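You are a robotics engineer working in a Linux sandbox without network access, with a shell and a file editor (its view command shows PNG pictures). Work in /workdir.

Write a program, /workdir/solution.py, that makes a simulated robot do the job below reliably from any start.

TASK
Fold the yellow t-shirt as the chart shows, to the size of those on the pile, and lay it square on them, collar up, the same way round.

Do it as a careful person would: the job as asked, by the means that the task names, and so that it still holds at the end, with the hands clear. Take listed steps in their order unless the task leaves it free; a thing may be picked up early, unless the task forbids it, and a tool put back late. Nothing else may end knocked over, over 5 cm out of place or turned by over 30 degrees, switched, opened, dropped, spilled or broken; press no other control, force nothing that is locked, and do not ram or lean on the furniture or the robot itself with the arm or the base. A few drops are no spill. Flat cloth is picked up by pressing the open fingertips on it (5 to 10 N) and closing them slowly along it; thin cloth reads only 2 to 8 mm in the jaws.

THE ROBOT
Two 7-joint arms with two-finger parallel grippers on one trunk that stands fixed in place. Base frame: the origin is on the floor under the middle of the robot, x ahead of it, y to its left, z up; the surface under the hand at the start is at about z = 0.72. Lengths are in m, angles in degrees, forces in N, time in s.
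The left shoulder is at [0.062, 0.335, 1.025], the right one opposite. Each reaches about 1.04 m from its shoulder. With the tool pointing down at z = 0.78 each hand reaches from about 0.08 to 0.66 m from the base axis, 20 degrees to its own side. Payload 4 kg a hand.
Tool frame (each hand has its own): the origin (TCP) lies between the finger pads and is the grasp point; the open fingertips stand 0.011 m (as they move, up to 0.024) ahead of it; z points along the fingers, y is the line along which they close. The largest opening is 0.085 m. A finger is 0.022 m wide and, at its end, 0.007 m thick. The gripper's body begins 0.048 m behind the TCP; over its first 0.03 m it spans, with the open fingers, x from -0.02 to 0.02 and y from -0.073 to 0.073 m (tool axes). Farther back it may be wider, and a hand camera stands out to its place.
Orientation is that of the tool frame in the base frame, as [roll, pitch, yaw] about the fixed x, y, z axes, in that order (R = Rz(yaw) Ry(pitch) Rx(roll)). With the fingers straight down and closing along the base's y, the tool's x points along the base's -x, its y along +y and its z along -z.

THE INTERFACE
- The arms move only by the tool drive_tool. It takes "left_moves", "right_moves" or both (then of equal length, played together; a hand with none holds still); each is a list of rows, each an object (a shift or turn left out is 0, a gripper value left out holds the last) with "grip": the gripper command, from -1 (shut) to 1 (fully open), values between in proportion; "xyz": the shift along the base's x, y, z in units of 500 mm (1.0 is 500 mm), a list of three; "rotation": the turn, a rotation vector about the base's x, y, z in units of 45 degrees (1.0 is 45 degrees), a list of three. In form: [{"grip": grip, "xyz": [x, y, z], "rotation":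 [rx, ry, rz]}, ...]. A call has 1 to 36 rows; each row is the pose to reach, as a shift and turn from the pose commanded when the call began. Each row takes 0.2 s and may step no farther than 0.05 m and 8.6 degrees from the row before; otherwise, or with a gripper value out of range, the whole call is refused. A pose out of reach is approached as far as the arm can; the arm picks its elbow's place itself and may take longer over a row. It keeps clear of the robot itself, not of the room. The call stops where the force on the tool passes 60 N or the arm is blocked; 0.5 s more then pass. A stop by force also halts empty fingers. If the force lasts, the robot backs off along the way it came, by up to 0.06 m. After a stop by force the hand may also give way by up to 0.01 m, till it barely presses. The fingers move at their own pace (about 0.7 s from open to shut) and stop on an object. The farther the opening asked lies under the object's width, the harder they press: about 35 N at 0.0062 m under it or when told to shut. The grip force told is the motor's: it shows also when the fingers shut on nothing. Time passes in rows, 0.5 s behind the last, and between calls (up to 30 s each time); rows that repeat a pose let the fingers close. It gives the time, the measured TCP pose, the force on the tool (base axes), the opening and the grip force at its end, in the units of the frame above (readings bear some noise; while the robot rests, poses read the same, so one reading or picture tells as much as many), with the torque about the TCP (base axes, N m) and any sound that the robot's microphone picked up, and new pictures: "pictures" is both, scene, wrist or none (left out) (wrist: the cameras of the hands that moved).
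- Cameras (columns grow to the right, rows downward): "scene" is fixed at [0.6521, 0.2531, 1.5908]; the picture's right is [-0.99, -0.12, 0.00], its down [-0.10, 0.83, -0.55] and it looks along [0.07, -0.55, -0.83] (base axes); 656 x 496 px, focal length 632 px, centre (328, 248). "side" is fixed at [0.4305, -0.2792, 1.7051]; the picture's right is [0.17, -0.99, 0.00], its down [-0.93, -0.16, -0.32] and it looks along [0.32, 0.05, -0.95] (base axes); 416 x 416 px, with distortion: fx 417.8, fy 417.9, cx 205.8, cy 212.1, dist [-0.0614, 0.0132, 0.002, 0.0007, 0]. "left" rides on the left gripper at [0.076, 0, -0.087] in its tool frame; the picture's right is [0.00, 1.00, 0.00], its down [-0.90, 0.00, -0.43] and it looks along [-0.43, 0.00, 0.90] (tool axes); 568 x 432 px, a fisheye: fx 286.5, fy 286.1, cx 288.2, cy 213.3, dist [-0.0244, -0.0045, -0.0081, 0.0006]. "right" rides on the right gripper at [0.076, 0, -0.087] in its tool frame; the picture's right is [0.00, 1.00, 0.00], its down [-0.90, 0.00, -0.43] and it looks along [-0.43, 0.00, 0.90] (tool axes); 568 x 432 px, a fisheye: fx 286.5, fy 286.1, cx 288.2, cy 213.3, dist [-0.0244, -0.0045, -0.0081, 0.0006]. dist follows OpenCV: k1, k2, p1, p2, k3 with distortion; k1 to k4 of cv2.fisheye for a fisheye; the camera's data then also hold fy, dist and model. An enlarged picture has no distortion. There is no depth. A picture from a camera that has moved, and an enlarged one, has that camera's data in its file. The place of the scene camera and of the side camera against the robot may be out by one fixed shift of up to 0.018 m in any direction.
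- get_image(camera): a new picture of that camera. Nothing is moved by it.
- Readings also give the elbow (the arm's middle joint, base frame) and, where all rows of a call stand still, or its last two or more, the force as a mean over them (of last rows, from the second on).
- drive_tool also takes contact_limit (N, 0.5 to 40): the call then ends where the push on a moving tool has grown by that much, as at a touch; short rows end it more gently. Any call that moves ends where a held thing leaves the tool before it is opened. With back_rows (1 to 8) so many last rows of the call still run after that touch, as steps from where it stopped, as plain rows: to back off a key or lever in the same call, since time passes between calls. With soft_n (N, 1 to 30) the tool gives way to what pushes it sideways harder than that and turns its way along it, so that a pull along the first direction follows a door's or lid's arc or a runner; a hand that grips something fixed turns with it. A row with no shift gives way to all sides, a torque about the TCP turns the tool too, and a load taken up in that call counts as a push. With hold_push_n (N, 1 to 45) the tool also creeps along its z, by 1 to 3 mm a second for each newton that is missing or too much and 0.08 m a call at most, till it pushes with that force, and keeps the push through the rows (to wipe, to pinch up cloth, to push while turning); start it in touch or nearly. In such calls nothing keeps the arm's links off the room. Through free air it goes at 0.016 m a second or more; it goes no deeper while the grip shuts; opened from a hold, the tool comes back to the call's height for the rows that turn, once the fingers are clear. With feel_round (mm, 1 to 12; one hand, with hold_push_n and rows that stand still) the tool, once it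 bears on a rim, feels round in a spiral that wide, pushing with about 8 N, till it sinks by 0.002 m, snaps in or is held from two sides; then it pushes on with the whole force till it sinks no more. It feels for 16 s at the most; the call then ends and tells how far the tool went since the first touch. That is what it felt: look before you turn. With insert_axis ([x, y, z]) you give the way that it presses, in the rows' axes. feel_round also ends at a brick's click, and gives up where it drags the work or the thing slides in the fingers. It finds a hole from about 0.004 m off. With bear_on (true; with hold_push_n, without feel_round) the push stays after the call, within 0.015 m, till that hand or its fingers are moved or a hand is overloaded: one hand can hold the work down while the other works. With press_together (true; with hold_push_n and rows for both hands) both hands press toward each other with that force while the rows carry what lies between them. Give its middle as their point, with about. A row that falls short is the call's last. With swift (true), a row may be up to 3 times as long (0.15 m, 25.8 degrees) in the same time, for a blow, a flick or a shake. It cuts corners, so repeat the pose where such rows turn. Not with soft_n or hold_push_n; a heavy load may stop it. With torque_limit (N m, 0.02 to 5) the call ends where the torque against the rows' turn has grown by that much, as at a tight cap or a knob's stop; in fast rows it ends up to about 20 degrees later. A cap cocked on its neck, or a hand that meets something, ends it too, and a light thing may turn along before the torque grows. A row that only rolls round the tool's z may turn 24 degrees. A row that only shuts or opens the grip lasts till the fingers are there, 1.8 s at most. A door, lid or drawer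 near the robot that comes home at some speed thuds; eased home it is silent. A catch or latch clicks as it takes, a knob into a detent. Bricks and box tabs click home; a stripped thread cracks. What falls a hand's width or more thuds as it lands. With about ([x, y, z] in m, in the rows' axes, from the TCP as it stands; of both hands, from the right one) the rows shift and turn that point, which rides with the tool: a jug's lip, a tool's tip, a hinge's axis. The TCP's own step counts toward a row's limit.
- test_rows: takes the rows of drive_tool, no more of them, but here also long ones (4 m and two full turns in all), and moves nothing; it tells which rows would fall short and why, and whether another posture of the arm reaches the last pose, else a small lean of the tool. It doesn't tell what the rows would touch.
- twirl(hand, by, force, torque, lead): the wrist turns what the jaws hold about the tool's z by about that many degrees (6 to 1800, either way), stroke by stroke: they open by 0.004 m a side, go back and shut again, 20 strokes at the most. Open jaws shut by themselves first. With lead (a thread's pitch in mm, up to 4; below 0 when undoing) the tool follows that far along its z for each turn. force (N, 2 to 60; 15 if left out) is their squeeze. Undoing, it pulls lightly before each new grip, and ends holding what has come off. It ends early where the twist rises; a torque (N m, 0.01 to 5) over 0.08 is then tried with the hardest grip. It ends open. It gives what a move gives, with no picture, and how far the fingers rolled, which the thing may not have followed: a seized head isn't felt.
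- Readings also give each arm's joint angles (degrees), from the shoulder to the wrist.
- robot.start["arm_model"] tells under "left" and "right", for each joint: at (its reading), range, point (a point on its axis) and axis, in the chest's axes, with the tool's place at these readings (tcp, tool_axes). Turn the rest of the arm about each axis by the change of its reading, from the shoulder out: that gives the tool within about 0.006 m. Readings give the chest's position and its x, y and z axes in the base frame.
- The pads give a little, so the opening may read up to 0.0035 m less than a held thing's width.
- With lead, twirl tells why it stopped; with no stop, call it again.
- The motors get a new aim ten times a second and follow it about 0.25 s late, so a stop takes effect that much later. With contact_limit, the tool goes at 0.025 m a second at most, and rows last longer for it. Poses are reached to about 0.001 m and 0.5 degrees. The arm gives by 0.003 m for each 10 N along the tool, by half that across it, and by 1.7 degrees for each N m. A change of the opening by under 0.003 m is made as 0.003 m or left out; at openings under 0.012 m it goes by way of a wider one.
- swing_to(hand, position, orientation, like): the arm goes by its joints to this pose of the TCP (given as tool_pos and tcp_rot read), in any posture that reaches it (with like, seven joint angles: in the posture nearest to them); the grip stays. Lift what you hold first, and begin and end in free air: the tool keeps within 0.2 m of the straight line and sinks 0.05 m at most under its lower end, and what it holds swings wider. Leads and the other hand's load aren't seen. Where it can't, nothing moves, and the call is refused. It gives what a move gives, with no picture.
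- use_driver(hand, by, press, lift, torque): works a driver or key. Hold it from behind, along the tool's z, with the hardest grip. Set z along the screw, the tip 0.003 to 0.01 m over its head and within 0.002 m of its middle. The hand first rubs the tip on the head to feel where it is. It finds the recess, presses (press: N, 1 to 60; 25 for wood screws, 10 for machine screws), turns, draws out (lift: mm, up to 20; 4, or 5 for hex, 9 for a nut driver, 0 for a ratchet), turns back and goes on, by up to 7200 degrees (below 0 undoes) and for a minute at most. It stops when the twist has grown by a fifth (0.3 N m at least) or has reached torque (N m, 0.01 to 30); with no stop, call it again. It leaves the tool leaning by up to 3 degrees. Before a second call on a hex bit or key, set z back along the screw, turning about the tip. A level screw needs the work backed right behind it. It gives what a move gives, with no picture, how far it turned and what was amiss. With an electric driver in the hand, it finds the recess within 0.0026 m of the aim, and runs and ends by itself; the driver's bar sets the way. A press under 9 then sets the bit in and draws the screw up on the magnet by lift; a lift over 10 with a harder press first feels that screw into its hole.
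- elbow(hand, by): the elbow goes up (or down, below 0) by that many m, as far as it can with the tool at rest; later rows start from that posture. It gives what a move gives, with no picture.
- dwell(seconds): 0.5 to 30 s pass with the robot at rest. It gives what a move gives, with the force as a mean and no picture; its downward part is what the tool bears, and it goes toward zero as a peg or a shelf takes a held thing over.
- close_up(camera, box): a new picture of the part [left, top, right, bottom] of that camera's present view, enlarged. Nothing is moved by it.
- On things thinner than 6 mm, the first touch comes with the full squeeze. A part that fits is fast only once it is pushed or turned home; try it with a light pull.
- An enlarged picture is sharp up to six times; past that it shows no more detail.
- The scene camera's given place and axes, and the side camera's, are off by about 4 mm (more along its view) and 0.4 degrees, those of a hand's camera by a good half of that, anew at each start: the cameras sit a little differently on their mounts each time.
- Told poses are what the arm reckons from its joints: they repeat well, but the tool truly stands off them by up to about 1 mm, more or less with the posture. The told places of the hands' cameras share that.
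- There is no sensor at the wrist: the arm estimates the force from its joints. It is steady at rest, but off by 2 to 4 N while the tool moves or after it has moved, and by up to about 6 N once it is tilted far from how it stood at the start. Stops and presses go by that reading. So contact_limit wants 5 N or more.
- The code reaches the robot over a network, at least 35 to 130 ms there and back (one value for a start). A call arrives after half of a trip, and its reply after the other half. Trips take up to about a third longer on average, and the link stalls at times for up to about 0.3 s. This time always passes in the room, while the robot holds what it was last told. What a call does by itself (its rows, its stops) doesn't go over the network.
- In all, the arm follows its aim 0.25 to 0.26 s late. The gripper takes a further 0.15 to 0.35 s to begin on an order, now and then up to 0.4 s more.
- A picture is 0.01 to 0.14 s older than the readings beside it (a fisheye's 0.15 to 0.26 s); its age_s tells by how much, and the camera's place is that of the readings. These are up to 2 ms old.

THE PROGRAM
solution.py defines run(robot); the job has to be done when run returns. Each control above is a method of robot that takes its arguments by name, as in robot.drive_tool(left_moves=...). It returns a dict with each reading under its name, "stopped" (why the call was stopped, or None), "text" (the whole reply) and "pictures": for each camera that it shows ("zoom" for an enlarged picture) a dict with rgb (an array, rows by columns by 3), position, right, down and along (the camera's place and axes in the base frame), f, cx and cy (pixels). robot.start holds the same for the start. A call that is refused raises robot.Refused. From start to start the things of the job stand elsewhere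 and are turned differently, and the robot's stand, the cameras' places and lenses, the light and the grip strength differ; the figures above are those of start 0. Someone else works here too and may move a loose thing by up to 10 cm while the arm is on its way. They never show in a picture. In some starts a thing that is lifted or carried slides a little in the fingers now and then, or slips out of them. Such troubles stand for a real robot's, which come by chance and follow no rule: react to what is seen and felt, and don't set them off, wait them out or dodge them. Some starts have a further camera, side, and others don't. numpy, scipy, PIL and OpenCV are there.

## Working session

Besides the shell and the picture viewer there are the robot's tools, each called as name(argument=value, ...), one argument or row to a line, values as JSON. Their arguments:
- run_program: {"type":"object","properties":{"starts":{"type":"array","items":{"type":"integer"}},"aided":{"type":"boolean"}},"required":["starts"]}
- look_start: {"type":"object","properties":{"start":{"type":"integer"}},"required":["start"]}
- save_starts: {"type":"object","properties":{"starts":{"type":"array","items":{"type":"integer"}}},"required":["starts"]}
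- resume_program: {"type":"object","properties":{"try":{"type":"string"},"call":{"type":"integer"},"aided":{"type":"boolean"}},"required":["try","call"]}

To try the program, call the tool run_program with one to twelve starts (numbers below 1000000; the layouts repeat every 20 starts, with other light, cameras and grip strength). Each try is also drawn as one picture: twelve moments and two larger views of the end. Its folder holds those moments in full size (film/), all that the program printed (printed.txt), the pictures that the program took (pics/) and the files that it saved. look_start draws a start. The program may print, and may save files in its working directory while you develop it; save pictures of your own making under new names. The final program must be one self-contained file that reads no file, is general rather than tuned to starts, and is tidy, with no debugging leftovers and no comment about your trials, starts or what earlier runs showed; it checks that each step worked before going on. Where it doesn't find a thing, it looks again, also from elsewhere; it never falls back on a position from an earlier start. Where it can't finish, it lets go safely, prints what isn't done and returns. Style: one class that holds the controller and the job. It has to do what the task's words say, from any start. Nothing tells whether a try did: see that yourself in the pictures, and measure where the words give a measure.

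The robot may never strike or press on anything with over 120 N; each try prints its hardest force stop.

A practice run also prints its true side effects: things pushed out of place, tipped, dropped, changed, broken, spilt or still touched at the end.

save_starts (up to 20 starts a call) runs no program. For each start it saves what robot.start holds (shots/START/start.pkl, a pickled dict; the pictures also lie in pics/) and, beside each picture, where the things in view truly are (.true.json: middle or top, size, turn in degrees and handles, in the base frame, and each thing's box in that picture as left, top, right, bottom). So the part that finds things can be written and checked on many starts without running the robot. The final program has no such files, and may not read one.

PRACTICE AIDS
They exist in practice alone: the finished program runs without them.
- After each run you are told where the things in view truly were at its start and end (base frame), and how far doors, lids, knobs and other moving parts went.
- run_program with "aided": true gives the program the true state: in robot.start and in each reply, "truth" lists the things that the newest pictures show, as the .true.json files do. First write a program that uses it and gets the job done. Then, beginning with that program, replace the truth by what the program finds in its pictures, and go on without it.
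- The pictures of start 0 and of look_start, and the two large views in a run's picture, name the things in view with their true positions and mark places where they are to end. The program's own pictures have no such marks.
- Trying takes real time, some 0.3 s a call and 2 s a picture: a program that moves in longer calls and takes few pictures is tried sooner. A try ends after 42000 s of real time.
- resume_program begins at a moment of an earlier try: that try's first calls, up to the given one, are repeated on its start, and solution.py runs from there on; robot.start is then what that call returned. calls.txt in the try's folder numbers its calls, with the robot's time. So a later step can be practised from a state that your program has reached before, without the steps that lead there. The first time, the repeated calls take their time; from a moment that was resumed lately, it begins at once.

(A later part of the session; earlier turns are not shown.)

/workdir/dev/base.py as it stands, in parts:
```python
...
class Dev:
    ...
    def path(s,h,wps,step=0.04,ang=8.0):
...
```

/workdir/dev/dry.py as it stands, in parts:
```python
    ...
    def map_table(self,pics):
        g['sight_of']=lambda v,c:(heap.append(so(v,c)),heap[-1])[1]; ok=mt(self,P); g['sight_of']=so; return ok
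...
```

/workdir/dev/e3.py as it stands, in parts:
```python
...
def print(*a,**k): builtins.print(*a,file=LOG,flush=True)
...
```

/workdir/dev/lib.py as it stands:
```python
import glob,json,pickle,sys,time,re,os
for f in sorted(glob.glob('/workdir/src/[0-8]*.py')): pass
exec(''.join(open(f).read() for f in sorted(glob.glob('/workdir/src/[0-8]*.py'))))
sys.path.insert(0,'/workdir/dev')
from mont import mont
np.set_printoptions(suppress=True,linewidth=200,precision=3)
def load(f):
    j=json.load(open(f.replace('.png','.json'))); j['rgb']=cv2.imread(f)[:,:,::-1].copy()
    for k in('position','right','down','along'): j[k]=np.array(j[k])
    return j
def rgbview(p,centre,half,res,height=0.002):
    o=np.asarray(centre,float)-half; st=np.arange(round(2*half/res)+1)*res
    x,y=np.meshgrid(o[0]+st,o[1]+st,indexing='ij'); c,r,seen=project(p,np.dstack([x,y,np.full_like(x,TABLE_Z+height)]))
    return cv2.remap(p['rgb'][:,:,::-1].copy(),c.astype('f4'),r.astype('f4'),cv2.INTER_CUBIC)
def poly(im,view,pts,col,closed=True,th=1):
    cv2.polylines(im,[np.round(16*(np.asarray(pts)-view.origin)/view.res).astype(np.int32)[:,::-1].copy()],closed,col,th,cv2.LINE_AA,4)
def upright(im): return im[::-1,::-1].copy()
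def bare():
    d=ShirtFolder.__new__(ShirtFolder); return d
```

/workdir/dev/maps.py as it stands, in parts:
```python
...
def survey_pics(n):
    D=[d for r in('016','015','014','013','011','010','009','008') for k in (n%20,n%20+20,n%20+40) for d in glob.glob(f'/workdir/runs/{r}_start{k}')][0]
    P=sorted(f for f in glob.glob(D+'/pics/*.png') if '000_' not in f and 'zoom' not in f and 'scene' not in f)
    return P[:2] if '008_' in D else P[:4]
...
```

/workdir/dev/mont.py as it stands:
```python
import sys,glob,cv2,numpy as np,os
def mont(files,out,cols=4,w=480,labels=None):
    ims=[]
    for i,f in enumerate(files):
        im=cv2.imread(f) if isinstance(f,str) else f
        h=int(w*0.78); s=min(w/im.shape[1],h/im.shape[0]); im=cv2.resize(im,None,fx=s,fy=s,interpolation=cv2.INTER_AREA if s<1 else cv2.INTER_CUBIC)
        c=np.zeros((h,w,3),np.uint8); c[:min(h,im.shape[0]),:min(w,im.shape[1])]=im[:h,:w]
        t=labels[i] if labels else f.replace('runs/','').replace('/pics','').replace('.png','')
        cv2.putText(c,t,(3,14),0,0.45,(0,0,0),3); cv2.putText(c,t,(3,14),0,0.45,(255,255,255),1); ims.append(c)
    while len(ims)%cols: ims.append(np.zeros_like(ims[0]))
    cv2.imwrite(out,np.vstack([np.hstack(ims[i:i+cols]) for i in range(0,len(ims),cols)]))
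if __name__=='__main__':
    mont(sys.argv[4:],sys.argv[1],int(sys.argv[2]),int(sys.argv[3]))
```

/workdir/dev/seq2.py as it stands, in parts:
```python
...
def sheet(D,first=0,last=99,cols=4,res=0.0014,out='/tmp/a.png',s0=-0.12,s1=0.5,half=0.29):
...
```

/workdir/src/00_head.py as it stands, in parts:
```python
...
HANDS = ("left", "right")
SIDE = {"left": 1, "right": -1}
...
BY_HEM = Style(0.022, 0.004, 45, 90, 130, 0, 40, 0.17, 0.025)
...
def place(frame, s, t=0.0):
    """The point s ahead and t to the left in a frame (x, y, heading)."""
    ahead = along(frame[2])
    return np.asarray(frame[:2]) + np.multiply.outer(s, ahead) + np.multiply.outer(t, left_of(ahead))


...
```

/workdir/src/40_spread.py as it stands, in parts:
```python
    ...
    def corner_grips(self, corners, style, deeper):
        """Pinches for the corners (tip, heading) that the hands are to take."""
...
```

```bash
cd /workdir; cat src/50_fold.py src/60_job.py
```

```text
    # ---- folding ----

    def arch(self, starts, goals, lies, stroke=0.04):
        """The hands' ways in an arch to these goals and heights, and their ways for letting go and stroking the edge down."""
        ways = {hand: goals[hand] - starts[hand].tip[:2] for hand in goals}
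        count = 2 * max(4, *(math.ceil(np.linalg.norm(way) / 0.052) for way in ways.values()))
        last = reach_together({hand: (goals[hand], lies[hand], start.facing, start.slant) for hand, start in starts.items()})
        pairs = [reach_together({hand: (start.tip[:2] + ways[hand] * (1 - math.cos(math.pi * f)) / 2,
                                        max(height_of(start), 0) * (1 - f) + lies[hand] * f + 0.4 * np.linalg.norm(ways[hand]) * math.sin(math.pi * f),
                                        start.facing, start.slant + (last[hand].slant - start.slant) * f)
                                 for hand, start in starts.items()}, 80) for f in np.linspace(0, 1, count + 1)[1:]]
        releases = {}
        for hand in far_first(goals):
            releases[hand] = self.letting_go(hand, pairs[-1][hand], unit(ways[hand]), min(stroke, 0.3 * np.linalg.norm(ways[hand])),
                                             releases.get(OTHER[hand], [None])[-1])
        return {hand: [pair[hand] for pair in pairs] for hand in goals}, releases

    def carry_over(self, paths, releases):
        self.go(paths)
        self.check_holds(paths)
        self.go(releases)

    @staticmethod
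    def loose_ends(outline, side):
        """The hem's corner and the sleeve's end, where they lie outside this side's crease: (s, |t|, length hidden in pleats)."""
        outside = outline[side * outline[:, 1] > CREASE + 0.024]
        ends = []
        if (outside[:, 0] < 0.12).any():
            s = outside[:, 0].min() + 0.018
            ends.append((s, outermost(outline, s + 0.01, side), 0))
        sleeve = outside[outside[:, 0] > 0.23]
        if len(sleeve):
            cuff = sleeve[side * sleeve[:, 1] > (side * sleeve[:, 1]).max() - 0.02, 0]
            s = max(cuff.max() - 0.016, cuff.mean())
            t = outermost(outline, s, side)
            ends.append((s, t, 0.4 * max(0.238 - t, 0) if t > 0.18 else 0))
        return ends

    def plan_side(self, frame, side, lie, ends, bite):
        """The pinches and ways, with the least slant of the hands, that lay these loose ends over onto the back."""
        crease = np.append(place(frame, 0, side * CREASE), frame[2])
        plans = []
        for hands in (HANDS, HANDS[::-1]):
            wishes, goals, lies = {}, {}, {}
            for hand, (s, t, hidden) in zip(hands, ends):
                wishes[hand] = place(frame, s, side * (t - bite)), frame[2] + side * 90, frame[2], 20 if s < 0.2 else 10
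                goals[hand] = mirrored(crease, place(frame, s, side * (t + hidden - min(bite, t - CREASE - 0.01))))
                lies[hand] = 0.01 if s < 0.2 else lie
            try:
                grips = self.straddles(wishes, turns=48 if bite < 0.04 else 88)
                ways = self.arch({hand: grip[1] for hand, grip in grips.items()}, goals, lies)
            except OutOfReach:
                continue
            plans.append((sum(np.linalg.norm(way[i].slant) ** 2 for way in ways[0].values() for i in (0, -1)), grips, ways))
        if not plans:
            raise OutOfReach("the hands do not reach a side of the shirt")
        return min(plans, key=lambda plan: plan[0])[1:]

    def fold_side(self, frame, shirt, side, lie):
        """Take one side by its sleeve and its hem, and lay it over onto the back."""
        for tries in range(5):
            ends = self.loose_ends(local(frame, shirt.points), side)
            if not ends:
                return shirt
            choices = [(taken, bite + 0.006 * tries) for taken in (ends, ends[-1:], ends[:1]) for bite in (0.022, 0.032, 0.044)]
            grips, ways = first_possible(lambda choice: self.plan_side(frame, side, lie, *choice), choices)
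            try:
                self.pinch(grips)
                self.carry_over(*ways)
            except Miss:
                pass
            except Setback:
                self.let_go()
            shirt = self.see_shirt(thick=0.007)
        raise Setback("a side would not stay folded")

    def fold_sides(self, frame, shirt):
        """Fold both sides in; gives the strip's box and its sight."""
        shirt = self.fold_side(frame, shirt, -1, 0.012)
        shirt = self.fold_side(fit_shirt(shirt, frame[2], (1,))[0], shirt, 1, 0.02)
        strip = fit_box(shirt.points, frame[2])
        if abs(strip.width - 0.184) > 0.022 or strip.length < 0.34 or shirt.ink is not None:
            raise Setback("the sides are not folded to the pile's width")
        return strip, shirt

    def take_end(self, frame, spots, outward, thick, width, floor=0.0):
        """Pinch an end of the folded shirt at two spots, with the hands leaning apart."""
        far = far_first(spots)[0]
        self.pinch(self.straddles({hand: (spots[hand], outward, frame[2] - SIDE[far] * 90, 26 if hand == far else -14) for hand in HANDS},
                                  thick=thick, width=width, floor=floor), 6)

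    def collar_end(self, frame, top):
        """Where the middle of the strip's collar end lies, seen from a hand that holds the hem up over it."""
        expected = place(frame, top)
        hand = far_first({hand: self.aim[hand].tip for hand in HANDS})[0]
        outline = local(frame, self.shirt_in(self.picture(hand), expected, 0.008).points)
        ahead = outline[np.abs(outline[:, 1]) < 0.06, 0].max(initial=-1)
        chest = outline[np.abs(outline[:, 0] - ahead + 0.08) < 0.04, 1]
        if abs(ahead - top) > 0.04 or abs(np.ptp(chest) - 2 * CREASE) > 0.035:
            return expected
        return place(frame, ahead, np.mean(np.percentile(chest, [3, 97])))

    def fold_hem(self, frame, shirt, bite, pull=0.17):
        """Draw the strip a little toward the robot by its hem, and lay the hem up to the collar."""
        outline = local(frame, shirt.points)
        top = outline[np.abs(outline[:, 1]) < 0.06, 0].max() - pull
        across = {hand: side * 0.06 for hand, side in SIDE.items()}
        held = {hand: end_of(outline, t, -1) + bite for hand, t in across.items()}
        self.take_end(frame, {hand: place(frame, held[hand], across[hand]) for hand in HANDS}, frame[2] + 180, 0.004, 0.045)
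        drawn = {hand: place(frame, np.mean(list(held.values())) - pull, across[hand]) for hand in HANDS}
        starts = reach_together({hand: (drawn[hand], 0.02, self.aim[hand].facing, self.aim[hand].slant) for hand in HANDS}, step=0.025)

        def ways(collar):
            heading = angle_of(collar - (drawn["left"] + drawn["right"]) / 2)
            crease = np.append(collar - (PILE_SIZE[0] - 0.006) * along(heading), heading + 90)
            return self.arch(starts, {hand: mirrored(crease, drawn[hand]) for hand in HANDS}, dict.fromkeys(HANDS, 0.024))

        self.go({hand: [starts[hand], *path[:len(path) // 2]] for hand, path in ways(place(frame, top))[0].items()})
        paths, releases = ways(self.collar_end(frame, top))
        self.carry_over({hand: path[len(path) // 2:] for hand, path in paths.items()}, releases)

    @staticmethod
    def check_packet(packet, shirt):
        sticking_out = overhang(shirt.points, packet) - (0, 0, 0.018, 0)
        if abs(packet.length - 0.21) > 0.022 or abs(packet.width - 0.186) > 0.021 or sticking_out.max() > 0.015:
            raise Setback("the shirt is not folded square and to the pile's size")

    def fold(self, frame, shirt):
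        """Fold the shirt that lies spread in this frame; gives the packet's box."""
        strip, shirt = self.fold_sides(frame, shirt)
        for bite in (0.026, 0.032, 0.038):
            try:
                self.fold_hem(strip.frame, shirt, bite)
            except Miss:
                shirt = self.see_shirt(thick=0.007)
                strip = fit_box(shirt.points, strip.frame[2])
                continue
            shirt = self.see_shirt(thick=0.012)
            packet = fit_box(shirt.points, strip.frame[2])
            self.check_packet(packet, shirt)
            return packet
        raise Setback("the hem could not be picked up")

    # ---- turning it over onto the pile ----

    def turning_place(self):
        """The frame for the packet, collar toward the robot, at which both hands best reach its far corners."""
        middles = place(self.lane, *(grid.ravel() for grid in np.meshgrid(np.arange(0.08, 0.25, 0.01), np.arange(-0.15, 0.16, 0.01))))
        cramped = np.maximum(0.17 - self.from_pile(middles), 0) + np.maximum(0.15 - local(self.edge, middles)[:, 0], 0)
        best = (np.inf,)
        for heading in range(-30, 31, 5):
            wrists = [distance(hand, middles + place((0, 0, heading), 0.11, side * 0.24)) for hand, side in SIDE.items()]
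            grippers = [self.from_pile(middles + place((0, 0, heading), 0.08, side * 0.16)) for side in (1, -1)]
            cost = np.max(wrists, 0) + 0.02 * (heading / 30) ** 2 + 10 * (cramped + np.maximum(0.05 - np.min(grippers, 0), 0))
            if cost.min() < best[0]:
                best = (cost.min(), np.append(middles[np.argmin(cost)], heading + 180))
        return best[1]

    def turn_round(self, packet):
        """Bring the packet's collar round toward the robot."""
        goal = self.turning_place()
        for _ in range(3):
            self.slide(packet.frame, goal, 0.028)
            packet = self.see_packet(goal)
            if abs(wrap(packet.frame[2] - goal[2])) < 16 and np.linalg.norm(packet.frame[:2] - goal[:2]) < 0.03:
                break
        return packet

    def see_packet(self, frame):
        shirt = self.see_shirt(frame[:2], 0.012, 0.45)
        packet = fit_box(shirt.points, frame[2])
        self.check_packet(packet, shirt)
        return packet

    def carry_to_pile(self, packet, ahead, floor, bite, offset):
        """Lift the packet by its fold, and draw it down onto the pile so that it lands face up, collar first."""
        grips = dict(self.aim)
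        held = local(ahead, (grips["left"].tip[:2] + grips["right"].tip[:2]) / 2)[0]
        half = np.linalg.norm(grips["left"].tip[:2] - grips["right"].tip[:2]) / 2
        target = np.append(place(self.pile, *offset), self.pile[2])
        hang, near = packet.length + 0.015 - bite, bite - packet.length / 2
        top = PILE_HEIGHT + hang + 0.03

        def both(where, s, height, tilt, step=0.03):
            inward = {hand: np.clip(-SIDE[hand] * local((0, 0, ahead[2]), grips[hand].slant)[1], 14, 30) for hand in HANDS}
            return reach_together({hand: (place(where, s, side * half), height, grips[hand].facing + where[2] - ahead[2],
                                          place((0, 0, where[2]), tilt, -side * inward[hand])) for hand, side in SIDE.items()}, 100, step)

        def descent(far):
            return [both(target, far, top, 20), both(target, far - 0.008, PILE_HEIGHT + hang - 0.02, 20),
                    both(target, (far + near) / 2, PILE_HEIGHT + hang * 0.54, 30), both(target, near + 0.03, PILE_HEIGHT + 0.05, 35),
                    both(target, near, PILE_HEIGHT + 0.008, 35, 0.015)]

        way = first_possible(descent, np.arange(packet.length / 2 + 0.025, 0, -0.01))
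        self.go_pairs(both(ahead, 0.88 * held, floor + 0.04, 0, 0.02), both(ahead, 0, floor + hang * 0.75, 5), both(ahead, -0.3 * held, top, 10),
                      both((ahead + target) / 2, 0.03, top, 15), way[0])
        self.check_holds()
        self.go_pairs(*way[1:])
        self.go({hand: self.letting_go(hand, way[-1][hand], -along(target[2])) for hand in HANDS})

    def turn_over(self, packet):
        """Take the packet, which lies with its fold away from the robot, onto the pile."""
        for bite in (0.03, 0.036, 0.042):
            ahead = np.append(packet.frame[:2], wrap(packet.frame[2] + 180))
            spots = {hand: place(ahead, packet.length / 2 - bite, side * (packet.width / 2 - 0.026)) for hand, side in SIDE.items()}
            try:
                self.take_end(ahead, spots, ahead[2], 0.01, 0.055)
            except Miss:
                packet = self.see_packet(packet.frame)
                continue
            return self.carry_to_pile(packet, ahead, 0.0, bite, (0, 0))
        raise Setback("the folded shirt could not be picked up")

    def see_stack(self):
        """How far the shirt stands out over the pile (see overhang), and whether its print is on top."""
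        view = top_view(self.see_pile(), self.pile[:2], 0.3, 0.002, PILE_HEIGHT + 0.01)
        stack = sight_of(view, view.cloth | view.ink)
        return overhang(stack.points, Box(self.pile, *PILE_SIZE)), stack.ink is not None

    def stack(self, packet):
        packet = self.turn_round(packet)
        self.find_pile_again()
        self.turn_over(packet)
        standing_out, face_up = self.see_stack()
        return face_up and standing_out.max() < 0.022

    # ---- the job ----

    def work(self):
        trouble = None
        for _ in range(MOST_FOLDINGS):
            try:
                self.survey()
                packet = self.fold(*self.spread(self.see_shirt(self.shirt_at, 0.01, 0.45)))
                if not self.stack(packet):
                    print("Not done: the folded shirt does not lie square on the pile.")
                return
            except Setback as setback:
                trouble = setback
                self.let_go()
        print(f"Not done: the shirt is not folded and on the pile, because {trouble}.")


def run(robot):
    ShirtFolder(robot).work()
```

```bash
cd /workdir; cat dev/devlog.py dev/e9.py dev/mk.sh dev/dry.py
```

```text
# ---------------- dev ----------------
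import builtins,time,os,re,pickle,inspect,traceback
LOG=open('log.txt','w'); T0=time.time(); CAP=[80*60]; NOTES=[]
class TimeUp(Exception): pass
def log(*a): builtins.print(*a,file=LOG,flush=True)
def start_no(): return int(re.search(r'start(\d+)',os.getcwd()).group(1))
def r3(a): return '('+','.join(('%.3f'%x).replace('0.','.',1) if abs(x)<1 else '%.3f'%x for x in np.ravel(a))+')'
def r0(a): return '('+','.join('%.0f'%x for x in np.ravel(a))+')'
def wrapm(name):
    def deco(f):
        old=getattr(ShirtFolder,name); static=isinstance(inspect.getattr_static(ShirtFolder,name),staticmethod)
        setattr(ShirtFolder,name,staticmethod(lambda *a,**k:f(old,*a,**k)) if static else (lambda *a,**k:f(old,*a,**k))); return f
    return deco
def caller(skip=()):
    f=inspect.currentframe().f_back
    while f.f_code.co_name in('<lambda>','<genexpr>','<dictcomp>','move','go','drive','go_pairs','_',*skip): f=f.f_back
    return f.f_code.co_name
def dump(d): pickle.dump((d.lane,d.pile,NOTES),open('notes.pkl','wb'))
@wrapm('drive')
def _(old,self,rows,**o):
    if time.time()-T0>CAP[0]: raise TimeUp()
    t0=time.time(); ok=old(self,rows,**o); r=self.reply; who=caller()
    if who not in('look_from','approach','survey') or not ok: self.did=who if who in('smooth_hem','let_go') else getattr(self,'did','')
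    log(' %s %dr %.0fs t=%.0f'%(who,len(next(iter(rows.values()))),time.time()-t0,r['clock']),*['%s%s F%s w%.1f J%s'%(h[0].upper(),r3(self.measured(h,rows[h][-1].width).tip),r0(r[h+'_ft_force']),r[h+'_grip_width']*1000,r0(r[h+'_joint angles'])) for h in rows])
    if not ok and not(o and 'changed by as much' in (r['stopped'] or '')): log('  !!',[r3(p[-1].tip) for p in rows.values()],r['stopped'],'|',' '.join(l for l in r['text'].split('\n') if not l.startswith(('left_','right_','chest','clock','truth')))[:300])
    return ok
@wrapm('swing')
def _(old,self,hand,pose):
    t0=time.time(); ok=old(self,hand,pose); r=self.reply
    log(' swing %.0fs t=%.0f'%(time.time()-t0,r['clock']),hand,ok,r0(r[hand+'_joint angles']),'' if ok else r['text'][-300:]); return ok
def picture(self,hand):
    o=self.robot.get_image(camera=hand); self.truth=o.get('truth',[]); self.cam=hand; return {**o['pictures'][hand],'fingers_shut':self.aim[hand].width<0.01}
ShirtFolder.picture=picture
def note(d,tag,box=(149,0,429,280),frame=None):
    T=[t for t in getattr(d,'truth',[]) if 'lies_open' in t]; F=d.lane if frame is None else frame
    if T:
        T=T[0]; log('TRUTH',tag,'open',T['lies_open'],'top',T['top_z'],'own',[r3(local(d.lane,p[:2])) for p in T['own_corners']],'neck',r3(local(d.lane,T['neck'][:2])) if 'neck' in T else None)
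        if frame is not None: log('STACK',tag,'centre',r3(local(d.pile,T['centre'][:2])),'corners',[r3(local(d.pile,p[:2])) for p in T['corners']],'neck',r3(local(d.pile,T['neck'][:2])),{k:v for k,v in T.items() if k not in('name','centre','corners','own_corners','neck','box')},[(r3(local(d.pile,t['centre'][:2])),round(wrap(t['yaw']+90-d.pile[2]))) for t in d.truth if t['name'].startswith('folded')])
    else: log('TRUTH',tag,'open 0 top 0 own',['(0,0)']*4,'neck (0,0)')
    d.robot.close_up(camera=d.cam,box=list(box)); NOTES.append(dict(tag=tag,spots=[],frame=F if frame is None else np.append(place(frame,-0.2),frame[2]))); dump(d)
@wrapm('survey')
def _(old,d):
    old(d); log('PILE',r3(d.pile),'EDGE',r3(d.edge),'LANE',r3(d.lane),r3(d.margins),'SHIRT',r3(d.shirt_at)); d.did='heap'
@wrapm('see_shirt')
def _(old,d,*a,**k):
    s=old(d,*a,**k); who=caller(); note(d,d.did if who in('spread','work') else {'fold_side':'side','fold':'hem','see_packet':'yaw'}.get(who,who)); return s
@wrapm('collar_end')
def _(old,d,frame,top):
    c=old(d,frame,top); log('COLLAR',r3(local(frame,c)-(top,0))); return c
@wrapm('choose_hold')
def _(old,d,shirt,last,lay,misses):
    st,g=old(d,shirt,last,lay,misses); d.did='slide' if st is None else 'H' if st is BY_HEAP else 'F' if st is BY_HEM else 'N'; log('HOLD',d.did,'lay',lay,'misses',misses,'match %.2f area %.3f'%(match_shirt(shirt)[1],shirt.area)); return st,g
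@wrapm('hold_up')
def _(old,d,st):
    a=np.linalg.norm(d.aim['left'].tip-d.aim['right'].tip)/2; h=old(d,st); log('HALF %.3f -> %.3f'%(a,h)); return h
@wrapm('lies_ready')
def _(old,d,shirt,lee):
    f=old(d,shirt,lee); fr,e=fit_shirt(shirt,d.lane[2])
    if e<0.015: log('FIT',f is not None,r3(local(d.lane,fr[:2])),'%.0f'%(fr[2]-d.lane[2]),'err %.4f hem %.3f'%(e,d.hem_of(local(fr,shirt.points))))
    return f
@wrapm('pinch')
def _(old,self,grips,*a,**k):
    if NOTES: NOTES[-1]['spots']+=[g[1].tip[:2] for g in grips.values()]; dump(self)
    log('GRIPS',*['%s f%.0f s%s'%(h[0],g[0].facing,r0(g[0].slant)) for h,g in grips.items()]); return old(self,grips,*a,**k)
@wrapm('loose_ends')
def _(old,P,side):
    e=old(P,side); log('EDGES',side,[r0([1000*outermost(P,s,k) for s in np.arange(0.02,0.43,0.04)]) for k in(1,-1)],r3(e),'hem %.3f'%ShirtFolder.hem_of(P)); return e
@wrapm('fold_hem')
def _(old,d,frame,shirt,*a):
    b=fit_box(shirt.points,frame[2]); log('STRIP',r3(local(d.lane,frame[:2])),'%.0f'%(frame[2]-d.lane[2]),r3(b[1:])); return old(d,frame,shirt,*a)
@wrapm('check_packet')
def _(old,p,shirt):
    log('PACKET',r3(p.frame),r3(p[1:]),'over',r0(1000*overhang(shirt.points,p)))
    try: old(p,shirt)
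    except Setback:
        if STRICT[0] or p.length>0.26 or p.width>0.23: raise
STRICT=[False]
@wrapm('see_stack')
def _(old,d):
    o=old(d); log('OVER',r0(1000*o[0]),o[1]); note(d,'end',(174,40,404,270),d.pile); return o
@wrapm('find_pile_again')
def _(old,d):
    old(d); log('PILE2',r3(d.pile))
_init=Setback.__init__
def _i(self,*a):
    _init(self,*a)
    if not isinstance(self,OutOfReach): log('SETBACK',*a)
Setback.__init__=_i
@wrapm('let_go')
def _(old,d):
    import sys; e=sys.exc_info()[1]
    if isinstance(e,OutOfReach): log('SETBACK reach',e,[f.name for f in traceback.extract_tb(e.__traceback__) if f.name[0] not in '<_'])
    old(d)
_run=run
def run(robot):
    try: setup(robot); _run(robot); log('END %.0f min'%((time.time()-T0)/60))
    except TimeUp: log('TIMEUP')
    except Exception: log(traceback.format_exc()); print('EXC')

def setup(robot):
    global BY_HEM
    V={0:Style(0.022,0.004,45,90,130,0,40,0.17,0.025),1:Style(0.022,0.004,45,90,130,0,40,0.146,0.025),
       2:Style(0.024,0.004,45,90,100,45,30,0.145,0.025),3:Style(0.022,0.004,45,90,130,40,40,0.17,0.025)}
    BY_HEM=V[{22:0,23:1,26:2,29:3,31:0,32:1,37:2,38:3}.get(start_no(),start_no()%4)]
#!/bin/bash
cd /workdir; cat src/[0-8]*.py dev/devlog.py "$@" > solution.py
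import sys,glob; sys.path.insert(0,'/workdir/dev')
from stub import *
import dataset as ds
def recorded(run):
    I=[i for i in pickle.load(open('/tmp/items.pkl','rb')) if run+'/' in i['file']]; out={}
    for it in I:
        sh=ds.sight(it)[2]; out[it['tag']]=(ds.local(it['lane'],sh.points),None if sh.ink is None else ds.local(it['lane'],sh.ink))
    return out
REC=recorded(os.environ.get('REC','013_start19'))
def survey_pics(n):
    D=[d for r in('016','015','014','013','011','010','009','008') for k in (n%20,n%20+20,n%20+40) for d in glob.glob(f'/workdir/runs/{r}_start{k}')][0]
    P=sorted(f for f in glob.glob(D+'/pics/*.png') if '000_' not in f and 'zoom' not in f and 'scene' not in f)
    return P[:2] if '008_' in D else P[:4]
def synth(n,g):
    SF=g['ShirtFolder']; place=g['place']; k=[0]; P=[loadpic(f) for f in survey_pics(n)]; mt=SF.map_table; heap=[]
    so=g['sight_of']
    def map_table(self,pics):
        g['sight_of']=lambda v,c:(heap.append(so(v,c)),heap[-1])[1]; ok=mt(self,P); g['sight_of']=so; return ok
    SF.map_table=map_table
    def mk(pts,ink,middle):
        o=np.asarray(middle)-0.45; m=np.zeros((451,451),bool); ij=np.round((pts-o)/0.002).astype(int).clip(0,450); m[ij[:,0],ij[:,1]]=1; m=g['morph'](m,cv2.MORPH_CLOSE,3)
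        return so(g['View'](o,0.002,m|True,~m,m,m&False),m)._replace(ink=ink)
    def box(l,w): return np.stack(np.meshgrid(np.arange(-l/2,l/2,0.001),np.arange(-w/2,w/2,0.001)),-1).reshape(-1,2)
    def shirt_in(self,p,middle,thick):
        k[0]+=1; L=self.lane
        def rec(tag,f=lambda P:P):
            P,ink=REC[tag]; return mk(place(L,*f(P).T),None if ink is None else place(L,*ink),middle)
        if getattr(self,'did','')=='slide' and k[0]==2: k[0]=1; self.did=''; P=heap[-1].points; return mk(P-P.mean(0)+place(L,0.15,0.025),None,middle)
        if k[0]==1: return mk(heap[-1].points,None,middle)
        if k[0]<=5: return rec('HNFF'[k[0]-2])
        fr=g['fit_shirt'](rec('F'),L[2])[0]; Q=g['local'](fr,rec('F').points)
        if k[0]==6: return mk(place(fr,*Q[Q[:,1]>-0.092].T),None,middle)
        if k[0] in(7,8): return mk(place(fr,*(Q[np.abs(Q[:,1])<0.092]-(0.17*(k[0]-7),0)).T),None,middle)
        if k[0]==9: return mk(place(fr,*(box(0.21,0.184)+(0.155,0)).T),None,middle)
        return mk(place(self.turning_place(),*box(0.21,0.184).T),None,middle)
    SF.shirt_in=shirt_in
    SF.find_pile_again=lambda self:self.see_pile(); SF.see_stack=lambda self:(self.see_pile(),(np.zeros(4),True))[1]
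    g['MOST_FOLDINGS']=1
if __name__=='__main__':
  for n in map(int,sys.argv[1:]):
    os.makedirs(f'/tmp/x_start{n}',exist_ok=True); os.chdir(f'/tmp/x_start{n}'); g={}
    exec(compile(open('/workdir/solution.py').read(),'solution.py','exec'),g); synth(n,g); r=Stub(n,survey_pics(n)[:1]); g['run'](r)
    print(n,'t %.0f emin %.2f gap %.3f at %.0f'%(r.o['clock'],r.emin,r.gap,r.gap_at),r.notes[:2],len(r.notes),[l.strip()[:150] for l in open('log.txt') if 'SETB' in l or 'Error' in l][:3],[l.split('LANE')[1][:52] for l in open('log.txt') if 'LANE' in l][:1],flush=True)
```

```bash
cd /workdir; cat dev/stub.py | head -120; cat dev/seq2.py dev/multi.py; ls /tmp/items.pkl; nproc; free -g
```

```text
import sys,os,pickle,numpy as np,math,json,glob,cv2
sys.path.insert(0,'/workdir/dev')
from kin import *
def loadpic(f):
    j=json.load(open(f.replace('.png','.json'))); j['rgb']=cv2.imread(f)[:,:,::-1].copy()
    for k in('position','right','down','along'): j[k]=np.array(j[k])
    return j
class Stub:
    """kinematics by min-norm IK; pictures replayed from a list"""
    class Refused(Exception): pass
    def __init__(s,n,pics):
        s.start=pickle.load(open(f'/workdir/shots/{n%20}/start.pkl','rb')); s.o=dict(s.start); s.pics=list(pics); s.arm={h:Arm(h) for h in('left','right')}
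        s.q={h:np.array(s.o[h+'_joint angles']) for h in s.arm}; s.cmd={h:(np.array(s.o[h+'_tool_pos']),Rot.from_euler('xyz',s.o[h+'_tcp_rot'],degrees=True)) for h in s.arm}
        s.emin=9; s.gap=9; s.notes=[]; s.lim=0; s.shut={h:0 for h in s.arm}
    def read(s,h):
        p,R=s.cmd[h]; s.o[h+'_tool_pos']=p.round(4).tolist(); s.o[h+'_tcp_rot']=R.as_euler('xyz',degrees=True).round(2).tolist()
        s.o[h+'_joint angles']=s.q[h].round(1).tolist(); s.o[h+'_elbow']=s.arm[h].fk(s.q[h])[2][3].tolist()
    def watch(s):
        C={}
        for h in s.arm:
            x,X,P,_=s.arm[h].fk(s.q[h]); t=np.linspace(0,1,8)[:,None]; z=X[:,2]
            pts=[P[1]+(P[3]-P[1])*t,P[3]+(P[5]-P[3])*t,P[5]+(x-z*0.06-P[5])*t,x+z*0.02-z*0.08*t,[x+X@[0.076,0,-0.087]]]
            C[h]=(np.vstack(pts),np.r_[[0.055]*24,np.linspace(0.012,0.045,8),0.025])
            if h=='right': s.emin=min(s.emin,P[3][1],P[5][1])
        g=(np.linalg.norm(C['left'][0][:,None]-C['right'][0],axis=2)-C['left'][1][:,None]-C['right'][1]).min()
        if g<s.gap: s.gap=g; s.gap_at=s.o['clock']
    def drive_tool(s,**a):
        hs=[h for h in s.arm if h+'_moves' in a]; n=len(a[hs[0]+'_moves']); base=dict(s.cmd); assert 1<=n<=36
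        for i in range(n):
            for h in hs:
                r=a[h+'_moves'][i]; q=base[h][0]+np.array(r['xyz'])*0.5; Q=Rot.from_rotvec(np.array(r['rotation'])*math.pi/4)*base[h][1]; lp,lr=s.cmd[h]
                k=3 if a.get('swift') else 1
                assert np.linalg.norm(q-lp)<=0.05*k and np.degrees((lr.inv()*Q).magnitude())<=8.6*k,(np.linalg.norm(q-lp),np.degrees((lr.inv()*Q).magnitude())); assert -1<=r['grip']<=1
                s.q[h]=s.arm[h].line(s.q[h],q,Q.as_matrix(),n=1,it=12); s.cmd[h]=(q,Q); x=s.arm[h].fk(s.q[h])[0]
                if np.linalg.norm(x-q)>0.004: s.notes.append('short %s t=%.0f %s'%(h,s.o['clock'],s.q[h].round()))
                s.o[h+'_grip_width']=max(0.004,(r['grip']+1)*0.0425)
            s.o['clock']+=0.2; s.watch()
        for h in hs: s.read(h)
        s.o['clock']+=0.6; s.o['stopped']=None; return dict(s.o)
    def swing_to(s,hand,position,orientation,like):
        R=Rot.from_euler('xyz',orientation,degrees=True); s.q[hand]=s.arm[hand].line(np.array(like,float),np.array(position),R.as_matrix()); s.cmd[hand]=(np.array(position),R); s.read(hand); s.o['clock']+=3; return dict(s.o)
    def get_image(s,camera):
        f=s.pics.pop(0) if len(s.pics)>1 else s.pics[0]; return dict(pictures={camera:loadpic(f)},truth=[])
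    def close_up(s,**k): return dict(pictures={'zoom':loadpic(s.pics[0])},truth=[])
def play(n,pics,fn='run'):
    os.makedirs(f'/tmp/x_start{n}',exist_ok=True); os.chdir(f'/tmp/x_start{n}'); g={}
    exec(compile(open('/workdir/solution.py').read(),'solution.py','exec'),g); r=Stub(n,pics); g[fn](r)
    print(n,'t %.0f emin %.2f gap %.3f at %.0f'%(r.o['clock'],r.emin,r.gap,r.gap_at),r.notes[:2],len(r.notes)); return r
import sys; sys.path.insert(0,'/workdir/dev')
from lib import *
from seq import laneview
def sheet(D,first=0,last=99,cols=4,res=0.0014,out='/tmp/a.png',s0=-0.12,s1=0.5,half=0.29):
    L,pile,notes=pickle.load(open(D+'/notes.pkl','rb'))[:3]
    Z=sorted(glob.glob(D+'/pics/*zoom.png')); ims=[]
    for i,f in enumerate(Z):
        if i<first or i>last or i>=len(notes): continue
        n=notes[i]; fr=n.get('frame',L)
        if n['tag'] in('end',) and 'frame' not in n: fr=np.append(place(pile,-0.2),pile[2])
        im,px=laneview(load(f),fr,res,s0,s1,half); im=np.clip(im*(150/np.percentile(im[...,0],80)),0,255).astype('u1')
        for q in n['spots']: cv2.circle(im,px(q),4,(0,0,255),1)
        cv2.putText(im,f"{D[-9:]} {i} {n['tag']}",(3,14),0,0.5,(0,0,0),1); ims.append(im)
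    while len(ims)%cols: ims.append(ims[0]*0)
    im=np.vstack([np.hstack(ims[i:i+cols]) for i in range(0,len(ims),cols)])
    if out: cv2.imwrite(out,im)
    return im
if __name__=='__main__':
    a=sys.argv; sheet('/workdir/runs/'+a[1],*map(int,a[2:5]))
import sys; sys.path.insert(0,'/workdir/dev')
from seq2 import *
def multi(run,starts,first=1,cols=8,res=0.0022,out='/tmp/a.png',**k):
    rows=[]
    for n in starts:
        im=sheet(f'/workdir/runs/{run}_start{n}',first,99,cols,res,None,**k); rows.append(im)
    cv2.imwrite(out,np.vstack(rows))
if __name__=='__main__': multi(sys.argv[1],sys.argv[2].split(','),*map(int,sys.argv[3:5]))
/tmp/items.pkl
2
               total        used        free      shared  buff/cache   available
Mem:               3           0           3           0           0           3
Swap:              0           0           0
```

```bash
cd /workdir; python3 dev/dry.py 9 16 2>&1 | tail; grep -v '^ ' /tmp/x_start9/log.txt | grep -v TRUTH | head -50;  grep -v '^ ' /tmp/x_start16/log.txt | grep -v TRUTH | head -50
```

```text
9 t 178 emin -0.43 gap 0.005 at 94 [] 0 [] [' (.515,.400,-4.000) (-.010,.009,-.014,-.014,-.014) S']
16 t 163 emin -0.31 gap 0.015 at 147 [] 0 [] [' (.470,.420,.000) (-.010,.010,-.008,-.006,-.010) SHI']
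PILE (.702,.084,19.715) EDGE (.523,.298,.278) LANE (.515,.400,-4.000) (-.010,.009,-.014,-.014,-.014) SHIRT (.727,.423)
HOLD slide lay 0 misses 0 match 0.28 area 0.043
HOLD H lay 1 misses 0 match 0.28 area 0.043
GRIPS r f36 s(53,39) l f-4 s(10,-1)
HALF 0.118 -> 0.200
HOLD N lay 2 misses 0 match 0.35 area 0.106
GRIPS r f-4 s(26,-2) l f-44 s(7,-7)
HALF 0.175 -> 0.210
HOLD N lay 3 misses 0 match 0.75 area 0.128
GRIPS r f13 s(10,2) l f-27 s(9,-5)
HALF 0.215 -> 0.210
FIT True (-.016,-.013) 6 err 0.0062 hem 0.032
EDGES -1 ['(0,163,159,157,155,154,154,210,232,213,137)', '(0,156,156,158,159,161,199,224,240,179,97)'] (.046,.156,.000,.337,.240,.000) hem 0.032
GRIPS l f10 s(22,4) r f2 s(56,2)
EDGES -1 ['(0,163,159,157,155,154,154,210,232,213,137)', '(0,92,92,91,91,91,91,92,92,92,91)'] () hem 0.032
EDGES 1 ['(0,160,156,155,154,152,153,211,232,209,133)', '(0,95,94,94,93,92,92,93,92,92,91)'] (.055,.157,.000,.355,.236,.001) hem 0.032
GRIPS r f50 s(42,51) l f2 s(30,1)
EDGES 1 ['(0,88,88,89,90,90,91,91,90,91,91)', '(0,95,94,94,93,92,92,93,92,92,91)'] () hem 0.031
STRIP (.218,.014) 7 (.405,.184)
GRIPS r f93 s(4,26) l f93 s(6,-14)
COLLAR (-.001,-.001)
PACKET (.653,.395,.932) (.211,.185) over (2,2,2,2)
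PACKET (.677,.419,167.000) (.211,.185) over (3,3,3,3)
GRIPS r f29 s(30,29) l f45 s(5,20)
END 0 min
PILE (.738,.112,.334) EDGE (.481,.342,-.064) LANE (.470,.420,.000) (-.010,.010,-.008,-.006,-.010) SHIRT (.676,.361)
HOLD H lay 0 misses 0 match 0.26 area 0.041
GRIPS r f40 s(37,31) l f0 s(10,0)
HALF 0.104 -> 0.200
HOLD N lay 1 misses 0 match 0.36 area 0.106
GRIPS r f0 s(22,0) l f-40 s(8,-6)
HALF 0.175 -> 0.210
HOLD N lay 2 misses 0 match 0.76 area 0.128
GRIPS r f17 s(10,3) l f-23 s(9,-4)
HALF 0.214 -> 0.210
FIT True (-.017,-.011) 6 err 0.0065 hem 0.033
EDGES -1 ['(0,162,158,157,157,156,156,214,237,213,137)', '(0,156,156,158,158,160,192,220,237,182,94)'] (.048,.156,.000,.339,.237,.000) hem 0.033
GRIPS r f6 s(22,2) l f-66 s(17,-38)
EDGES -1 ['(0,162,158,157,157,156,156,214,237,213,137)', '(0,92,92,92,91,91,91,91,91,91,92)'] () hem 0.033
EDGES 1 ['(0,160,156,154,154,153,153,211,233,210,129)', '(0,94,94,94,94,94,94,95,95,95,92)'] (.055,.158,.000,.353,.236,.001) hem 0.031
GRIPS r f54 s(39,53) l f6 s(22,2)
EDGES 1 ['(0,90,90,89,89,89,89,89,89,88,88)', '(0,94,94,94,94,94,94,95,95,95,92)'] () hem 0.031
STRIP (.218,.012) 7 (.405,.184)
GRIPS r f97 s(2,26) l f97 s(7,-13)
COLLAR (-.000,.000)
PACKET (.607,.424,3.595) (.211,.185) over (3,3,3,3)
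PACKET (.631,.440,167.000) (.211,.185) over (3,3,3,3)
GRIPS r f45 s(27,41) l f69 s(-0,28)
END 0 min
```

```bash
cd /workdir; cat dev/maps.py; cat dev/policy.py; python3 dev/maps.py 9 16 3 15 14 2 2>&1 | tail
```

```text
import sys; sys.path.insert(0,'/workdir/dev')
from lib import *
def survey_pics(n):
    D=[d for r in('016','015','014','013','011','010','009','008') for k in (n%20,n%20+20,n%20+40) for d in glob.glob(f'/workdir/runs/{r}_start{k}')][0]
    P=sorted(f for f in glob.glob(D+'/pics/*.png') if '000_' not in f and 'zoom' not in f and 'scene' not in f)
    return P[:2] if '008_' in D else P[:4]
if __name__=='__main__':
    ims=[]
    for n in map(int,sys.argv[1:]):
        P=[load(f) for f in survey_pics(n)]; d=bare(); d.map_table(P); c,h,r=(0.6,0.0),0.95,0.004; im=None
        for p in P[::-1]:
            v=top_view(p,c,h,r); a=rgbview(p,c,h,r); im=a*v.seen[...,None] if im is None else np.where(v.seen[...,None]&(im.sum(2)==0)[...,None],a,im)
        im=im.astype('u1').copy(); poly(im,v,place(d.lane,*outline(SHIRT)[0].T),(0,0,255)); poly(im,v,rectangle(d.turning_place(),0.22,0.18),(255,0,0))
        for hand in HANDS: cv2.circle(im,tuple(int(x) for x in ((SHOULDER[hand][:2]-v.origin)/r)[::-1]),int(0.98/r),(255,255,255),1)
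        im=upright(im)[60:-110].copy(); cv2.putText(im,str(n),(5,20),0,0.7,(255,255,255),2); ims.append(im)
    while len(ims)%3: ims.append(ims[0]*0)
    cv2.imwrite('/tmp/a.png',np.vstack([np.hstack(ims[i:i+3]) for i in range(0,len(ims),3)]))
import sys; sys.path.insert(0,'/workdir/dev')
from dataset import *
def tile(it,size=(222,214)):
    p,d,sh=sight(it); view=sh.view
    if sh.area<0.02: return None
    last={'heap':None,'H':BY_HEAP}.get(it['tag'],BY_CORNERS); t0=time.time()
    im=rgbview(p,place(it['lane'],0.21),0.45,0.002); im=np.clip(im*(150/np.percentile(im[100:350,100:350,0],80)),0,255).astype('u1')
    px=lambda q:tuple(int(x) for x in ((q-view.origin)/view.res)[::-1])
    fr=d.lies_ready(sh,0) if last else None; f,s=match_shirt(sh)
    if s>0.45: poly(im,view,place(f,*outline(SHIRT)[0].T),(255,255,255),th=1)
    if fr is not None: txt='READY %.0f e%.1f'%(1000*d.hem_of(local(fr,sh.points)),1000*fit_shirt(sh,d.lane[2])[1])
    else:
        try:
            st,g=d.choose_hold(sh,last,1,0); txt={BY_HEAP:'heap',BY_HEM:'HEM',BY_CORNERS:'corn'}[st]
            for h,(o,c) in g.items():
                y=rotation_of(o).as_matrix()[:2,1]*0.02; col=(255,0,0) if h=='left' else (0,0,255)
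                cv2.line(im,px(o.tip[:2]-y),px(o.tip[:2]+y),col,4)
        except OutOfReach as e: txt='OUT'
    im=cv2.resize(upright(im)[70:-80,70:-70],size,interpolation=cv2.INTER_AREA); cv2.putText(im,'%s %.2f %s'%(it['tag'],s,txt),(2,12),0,0.45,(0,0,0),1)
    cv2.putText(im,it['file'].split('/')[3].replace('_start','/')+' %.1fs'%(time.time()-t0),(2,size[1]-4),0,0.4,(255,255,255),1); return im
def show(I,cols=9):
    ims=[x for x in map(tile,I) if x is not None]
    while len(ims)%cols: ims.append(ims[0]*0)
    cv2.imwrite('/tmp/a.png',np.vstack([np.hstack(ims[i:i+cols]) for i in range(0,len(ims),cols)]))
if __name__=='__main__':
    I=pickle.load(open('/tmp/items.pkl','rb')); show([i for i in I if i['tag'][0] in sys.argv[1] and i['tag'] not in('hem',)])
```

View /tmp/a.png

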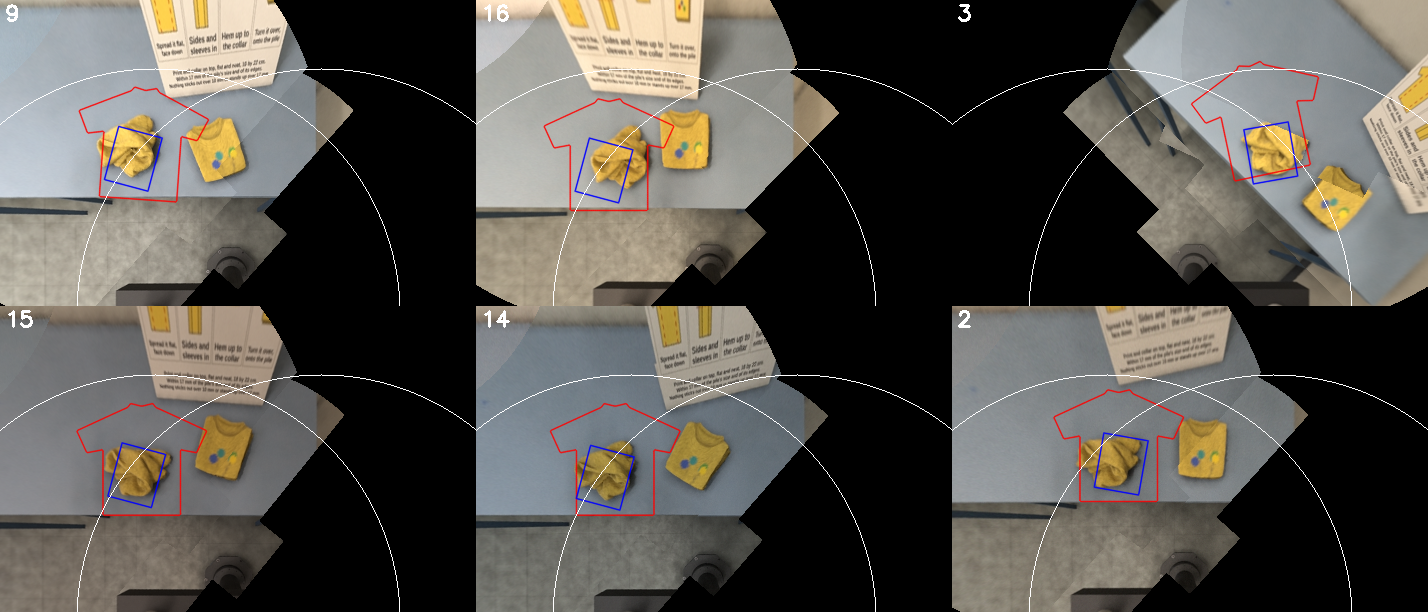

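```bash
cd /workdir; cat dev/lib.py | head -40; cat > /tmp/feas.py <<'E'
import sys; sys.path.insert(0,'/workdir/dev')
from maps import *
for n in map(int,sys.argv[1:]):
    P=[load(f) for f in survey_pics(n)]; d=bare(); d.map_table(P); print(n,d.lane.round(3),d.margins.round(3))
    print('      ',' '.join('%4.0f'%(1000*t) for t in np.arange(0.08,-0.05,-0.02)))
    for s in np.arange(0.38,0.2,-0.02):
        row=[]
        for t in np.arange(0.08,-0.05,-0.02):
            c={h:(place(d.lane,s,t+SIDE[h]*0.155),d.lane[2]+SIDE[h]*45) for h in HANDS}
            try: g=d.corner_grips(c,BY_HEM,0); row.append('%4.0f'%np.linalg.norm(g['right'][0].slant))
            except OutOfReach: row.append('   .')
        print('%.2f  '%s,' '.join(row))
E
python3 /tmp/feas.py 9 16 3 15 14 2
```

```text
import glob,json,pickle,sys,time,re,os
for f in sorted(glob.glob('/workdir/src/[0-8]*.py')): pass
exec(''.join(open(f).read() for f in sorted(glob.glob('/workdir/src/[0-8]*.py'))))
sys.path.insert(0,'/workdir/dev')
from mont import mont
np.set_printoptions(suppress=True,linewidth=200,precision=3)
def load(f):
    j=json.load(open(f.replace('.png','.json'))); j['rgb']=cv2.imread(f)[:,:,::-1].copy()
    for k in('position','right','down','along'): j[k]=np.array(j[k])
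    return j
def rgbview(p,centre,half,res,height=0.002):
    o=np.asarray(centre,float)-half; st=np.arange(round(2*half/res)+1)*res
    x,y=np.meshgrid(o[0]+st,o[1]+st,indexing='ij'); c,r,seen=project(p,np.dstack([x,y,np.full_like(x,TABLE_Z+height)]))
    return cv2.remap(p['rgb'][:,:,::-1].copy(),c.astype('f4'),r.astype('f4'),cv2.INTER_CUBIC)
def poly(im,view,pts,col,closed=True,th=1):
    cv2.polylines(im,[np.round(16*(np.asarray(pts)-view.origin)/view.res).astype(np.int32)[:,::-1].copy()],closed,col,th,cv2.LINE_AA,4)
def upright(im): return im[::-1,::-1].copy()
def bare():
    d=ShirtFolder.__new__(ShirtFolder); return d
9 [ 0.515  0.4   -4.   ] [-0.01   0.009 -0.014 -0.014 -0.014]
         80   60   40   20   -0  -20  -40
0.38      .    .    .    .    .    .    .
0.36      .    .    .    .    .    .    .
0.34      .    .    .    .    .    .    .
0.32      .    .    .    .    .    .    .
0.30     66    .    .    .    .    .    .
0.28     66   66    .    .    .    .    .
0.26     60   64   62    .    .    .    .
0.24     48   54   62    .    .    .    .
0.22     46   40   32   60    .    .    .
16 [0.47 0.42 0.  ] [-0.01   0.01  -0.008 -0.006 -0.01 ]
         80   60   40   20   -0  -20  -40
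0.38      .    .    .    .    .    .    .
0.36      .    .    .    .    .    .    .
0.34     66    .    .    .    .    .    .
0.32     66   66    .    .    .    .    .
0.30     66   50    .    .    .    .    .
0.28     60   50   40    .    .    .    .
0.26     54   50   40    .    .    .    .
0.24     50   46   40   32    .    .    .
0.22     46   42   38   32   28    .    .
3 [ 0.62 -0.33 12.  ] [-0.017  0.002 -0.019 -0.019  0.046]
         80   60   40   20   -0  -20  -40
0.38     52   56   58   64   58   62    .
0.36     54   58   50   54   58   64   56
0.34     46   48   52   56   50   54   58
0.32     48   52   46   48   52   58   50
0.30     42   44   48   42   46   50   54
0.28     44   38   40   44   50   42   46
0.26     36   40   44   38   42   46   40
0.24     40   34   36   40   36   38   44
0.22     32   36   42   34   38   44   36
15 [0.475 0.385 0.   ] [0.006 0.028 0.021 0.002 0.005]
         80   60   40   20   -0  -20  -40
0.38      .   66    .    .    .    .    .
0.36     66   66   66   50    .    .    .
0.34     66   54   50   48   40    .    .
0.32     62   50   50   48   40    .    .
0.30     56   50   48   48   40    .    .
0.28     52   48   44   40   32   32    .
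0.26     48   44   40   38   32   32    .
0.24     44   40   38   32   32   32    .
0.22     40   38   34   32   30   28    .
14 [0.475 0.395 0.   ] [0.    0.022 0.012 0.005 0.004]
         80   60   40   20   -0  -20  -40
0.38      .   66   66   54   50   50   48
0.36     66   66   56   50   50   50   42
0.34     66   62   54   50   50   48   40
0.32     66   56   50   50   48   48   40
0.30     56   54   50   46   44   40   32
0.28     54   50   46   42   40   40   32
0.26     50   46   42   40   34   32    .
0.24     46   42   38   36   32   32    .
0.22     42   38   36   32   32    .    .
2 [0.53  0.285 0.   ] [0.01  0.038 0.08  0.007 0.015]
         80   60   40   20   -0  -20  -40
0.38     66   66   66   50   50   50   48
0.36     66   66   60   50   48   48   40
0.34     62   58   50   50   48   48    .
0.32     58   54   50   42   48    .    .
0.30     52   48   46   40   48    .    .
0.28     46   44   42   38   32   32    .
0.26     42   40   38   34   32   32    .
0.24     38   36   34   32   30   32    .
0.22     34   32   30   28   26   28   32
```

```bash
cd /workdir; python3 - <<'E'
import sys; sys.path.insert(0,'/workdir/dev')
from seq2 import *
rows=[sheet(f'/workdir/runs/013_start{n}',0,4,5,0.0028,None) for n in (0,1,7,10,19,20,27,30)]
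cv2.imwrite('/tmp/a.png',np.hstack([np.vstack(rows[:4]),np.vstack(rows[4:])]))
E
```

```text
(no output)
```

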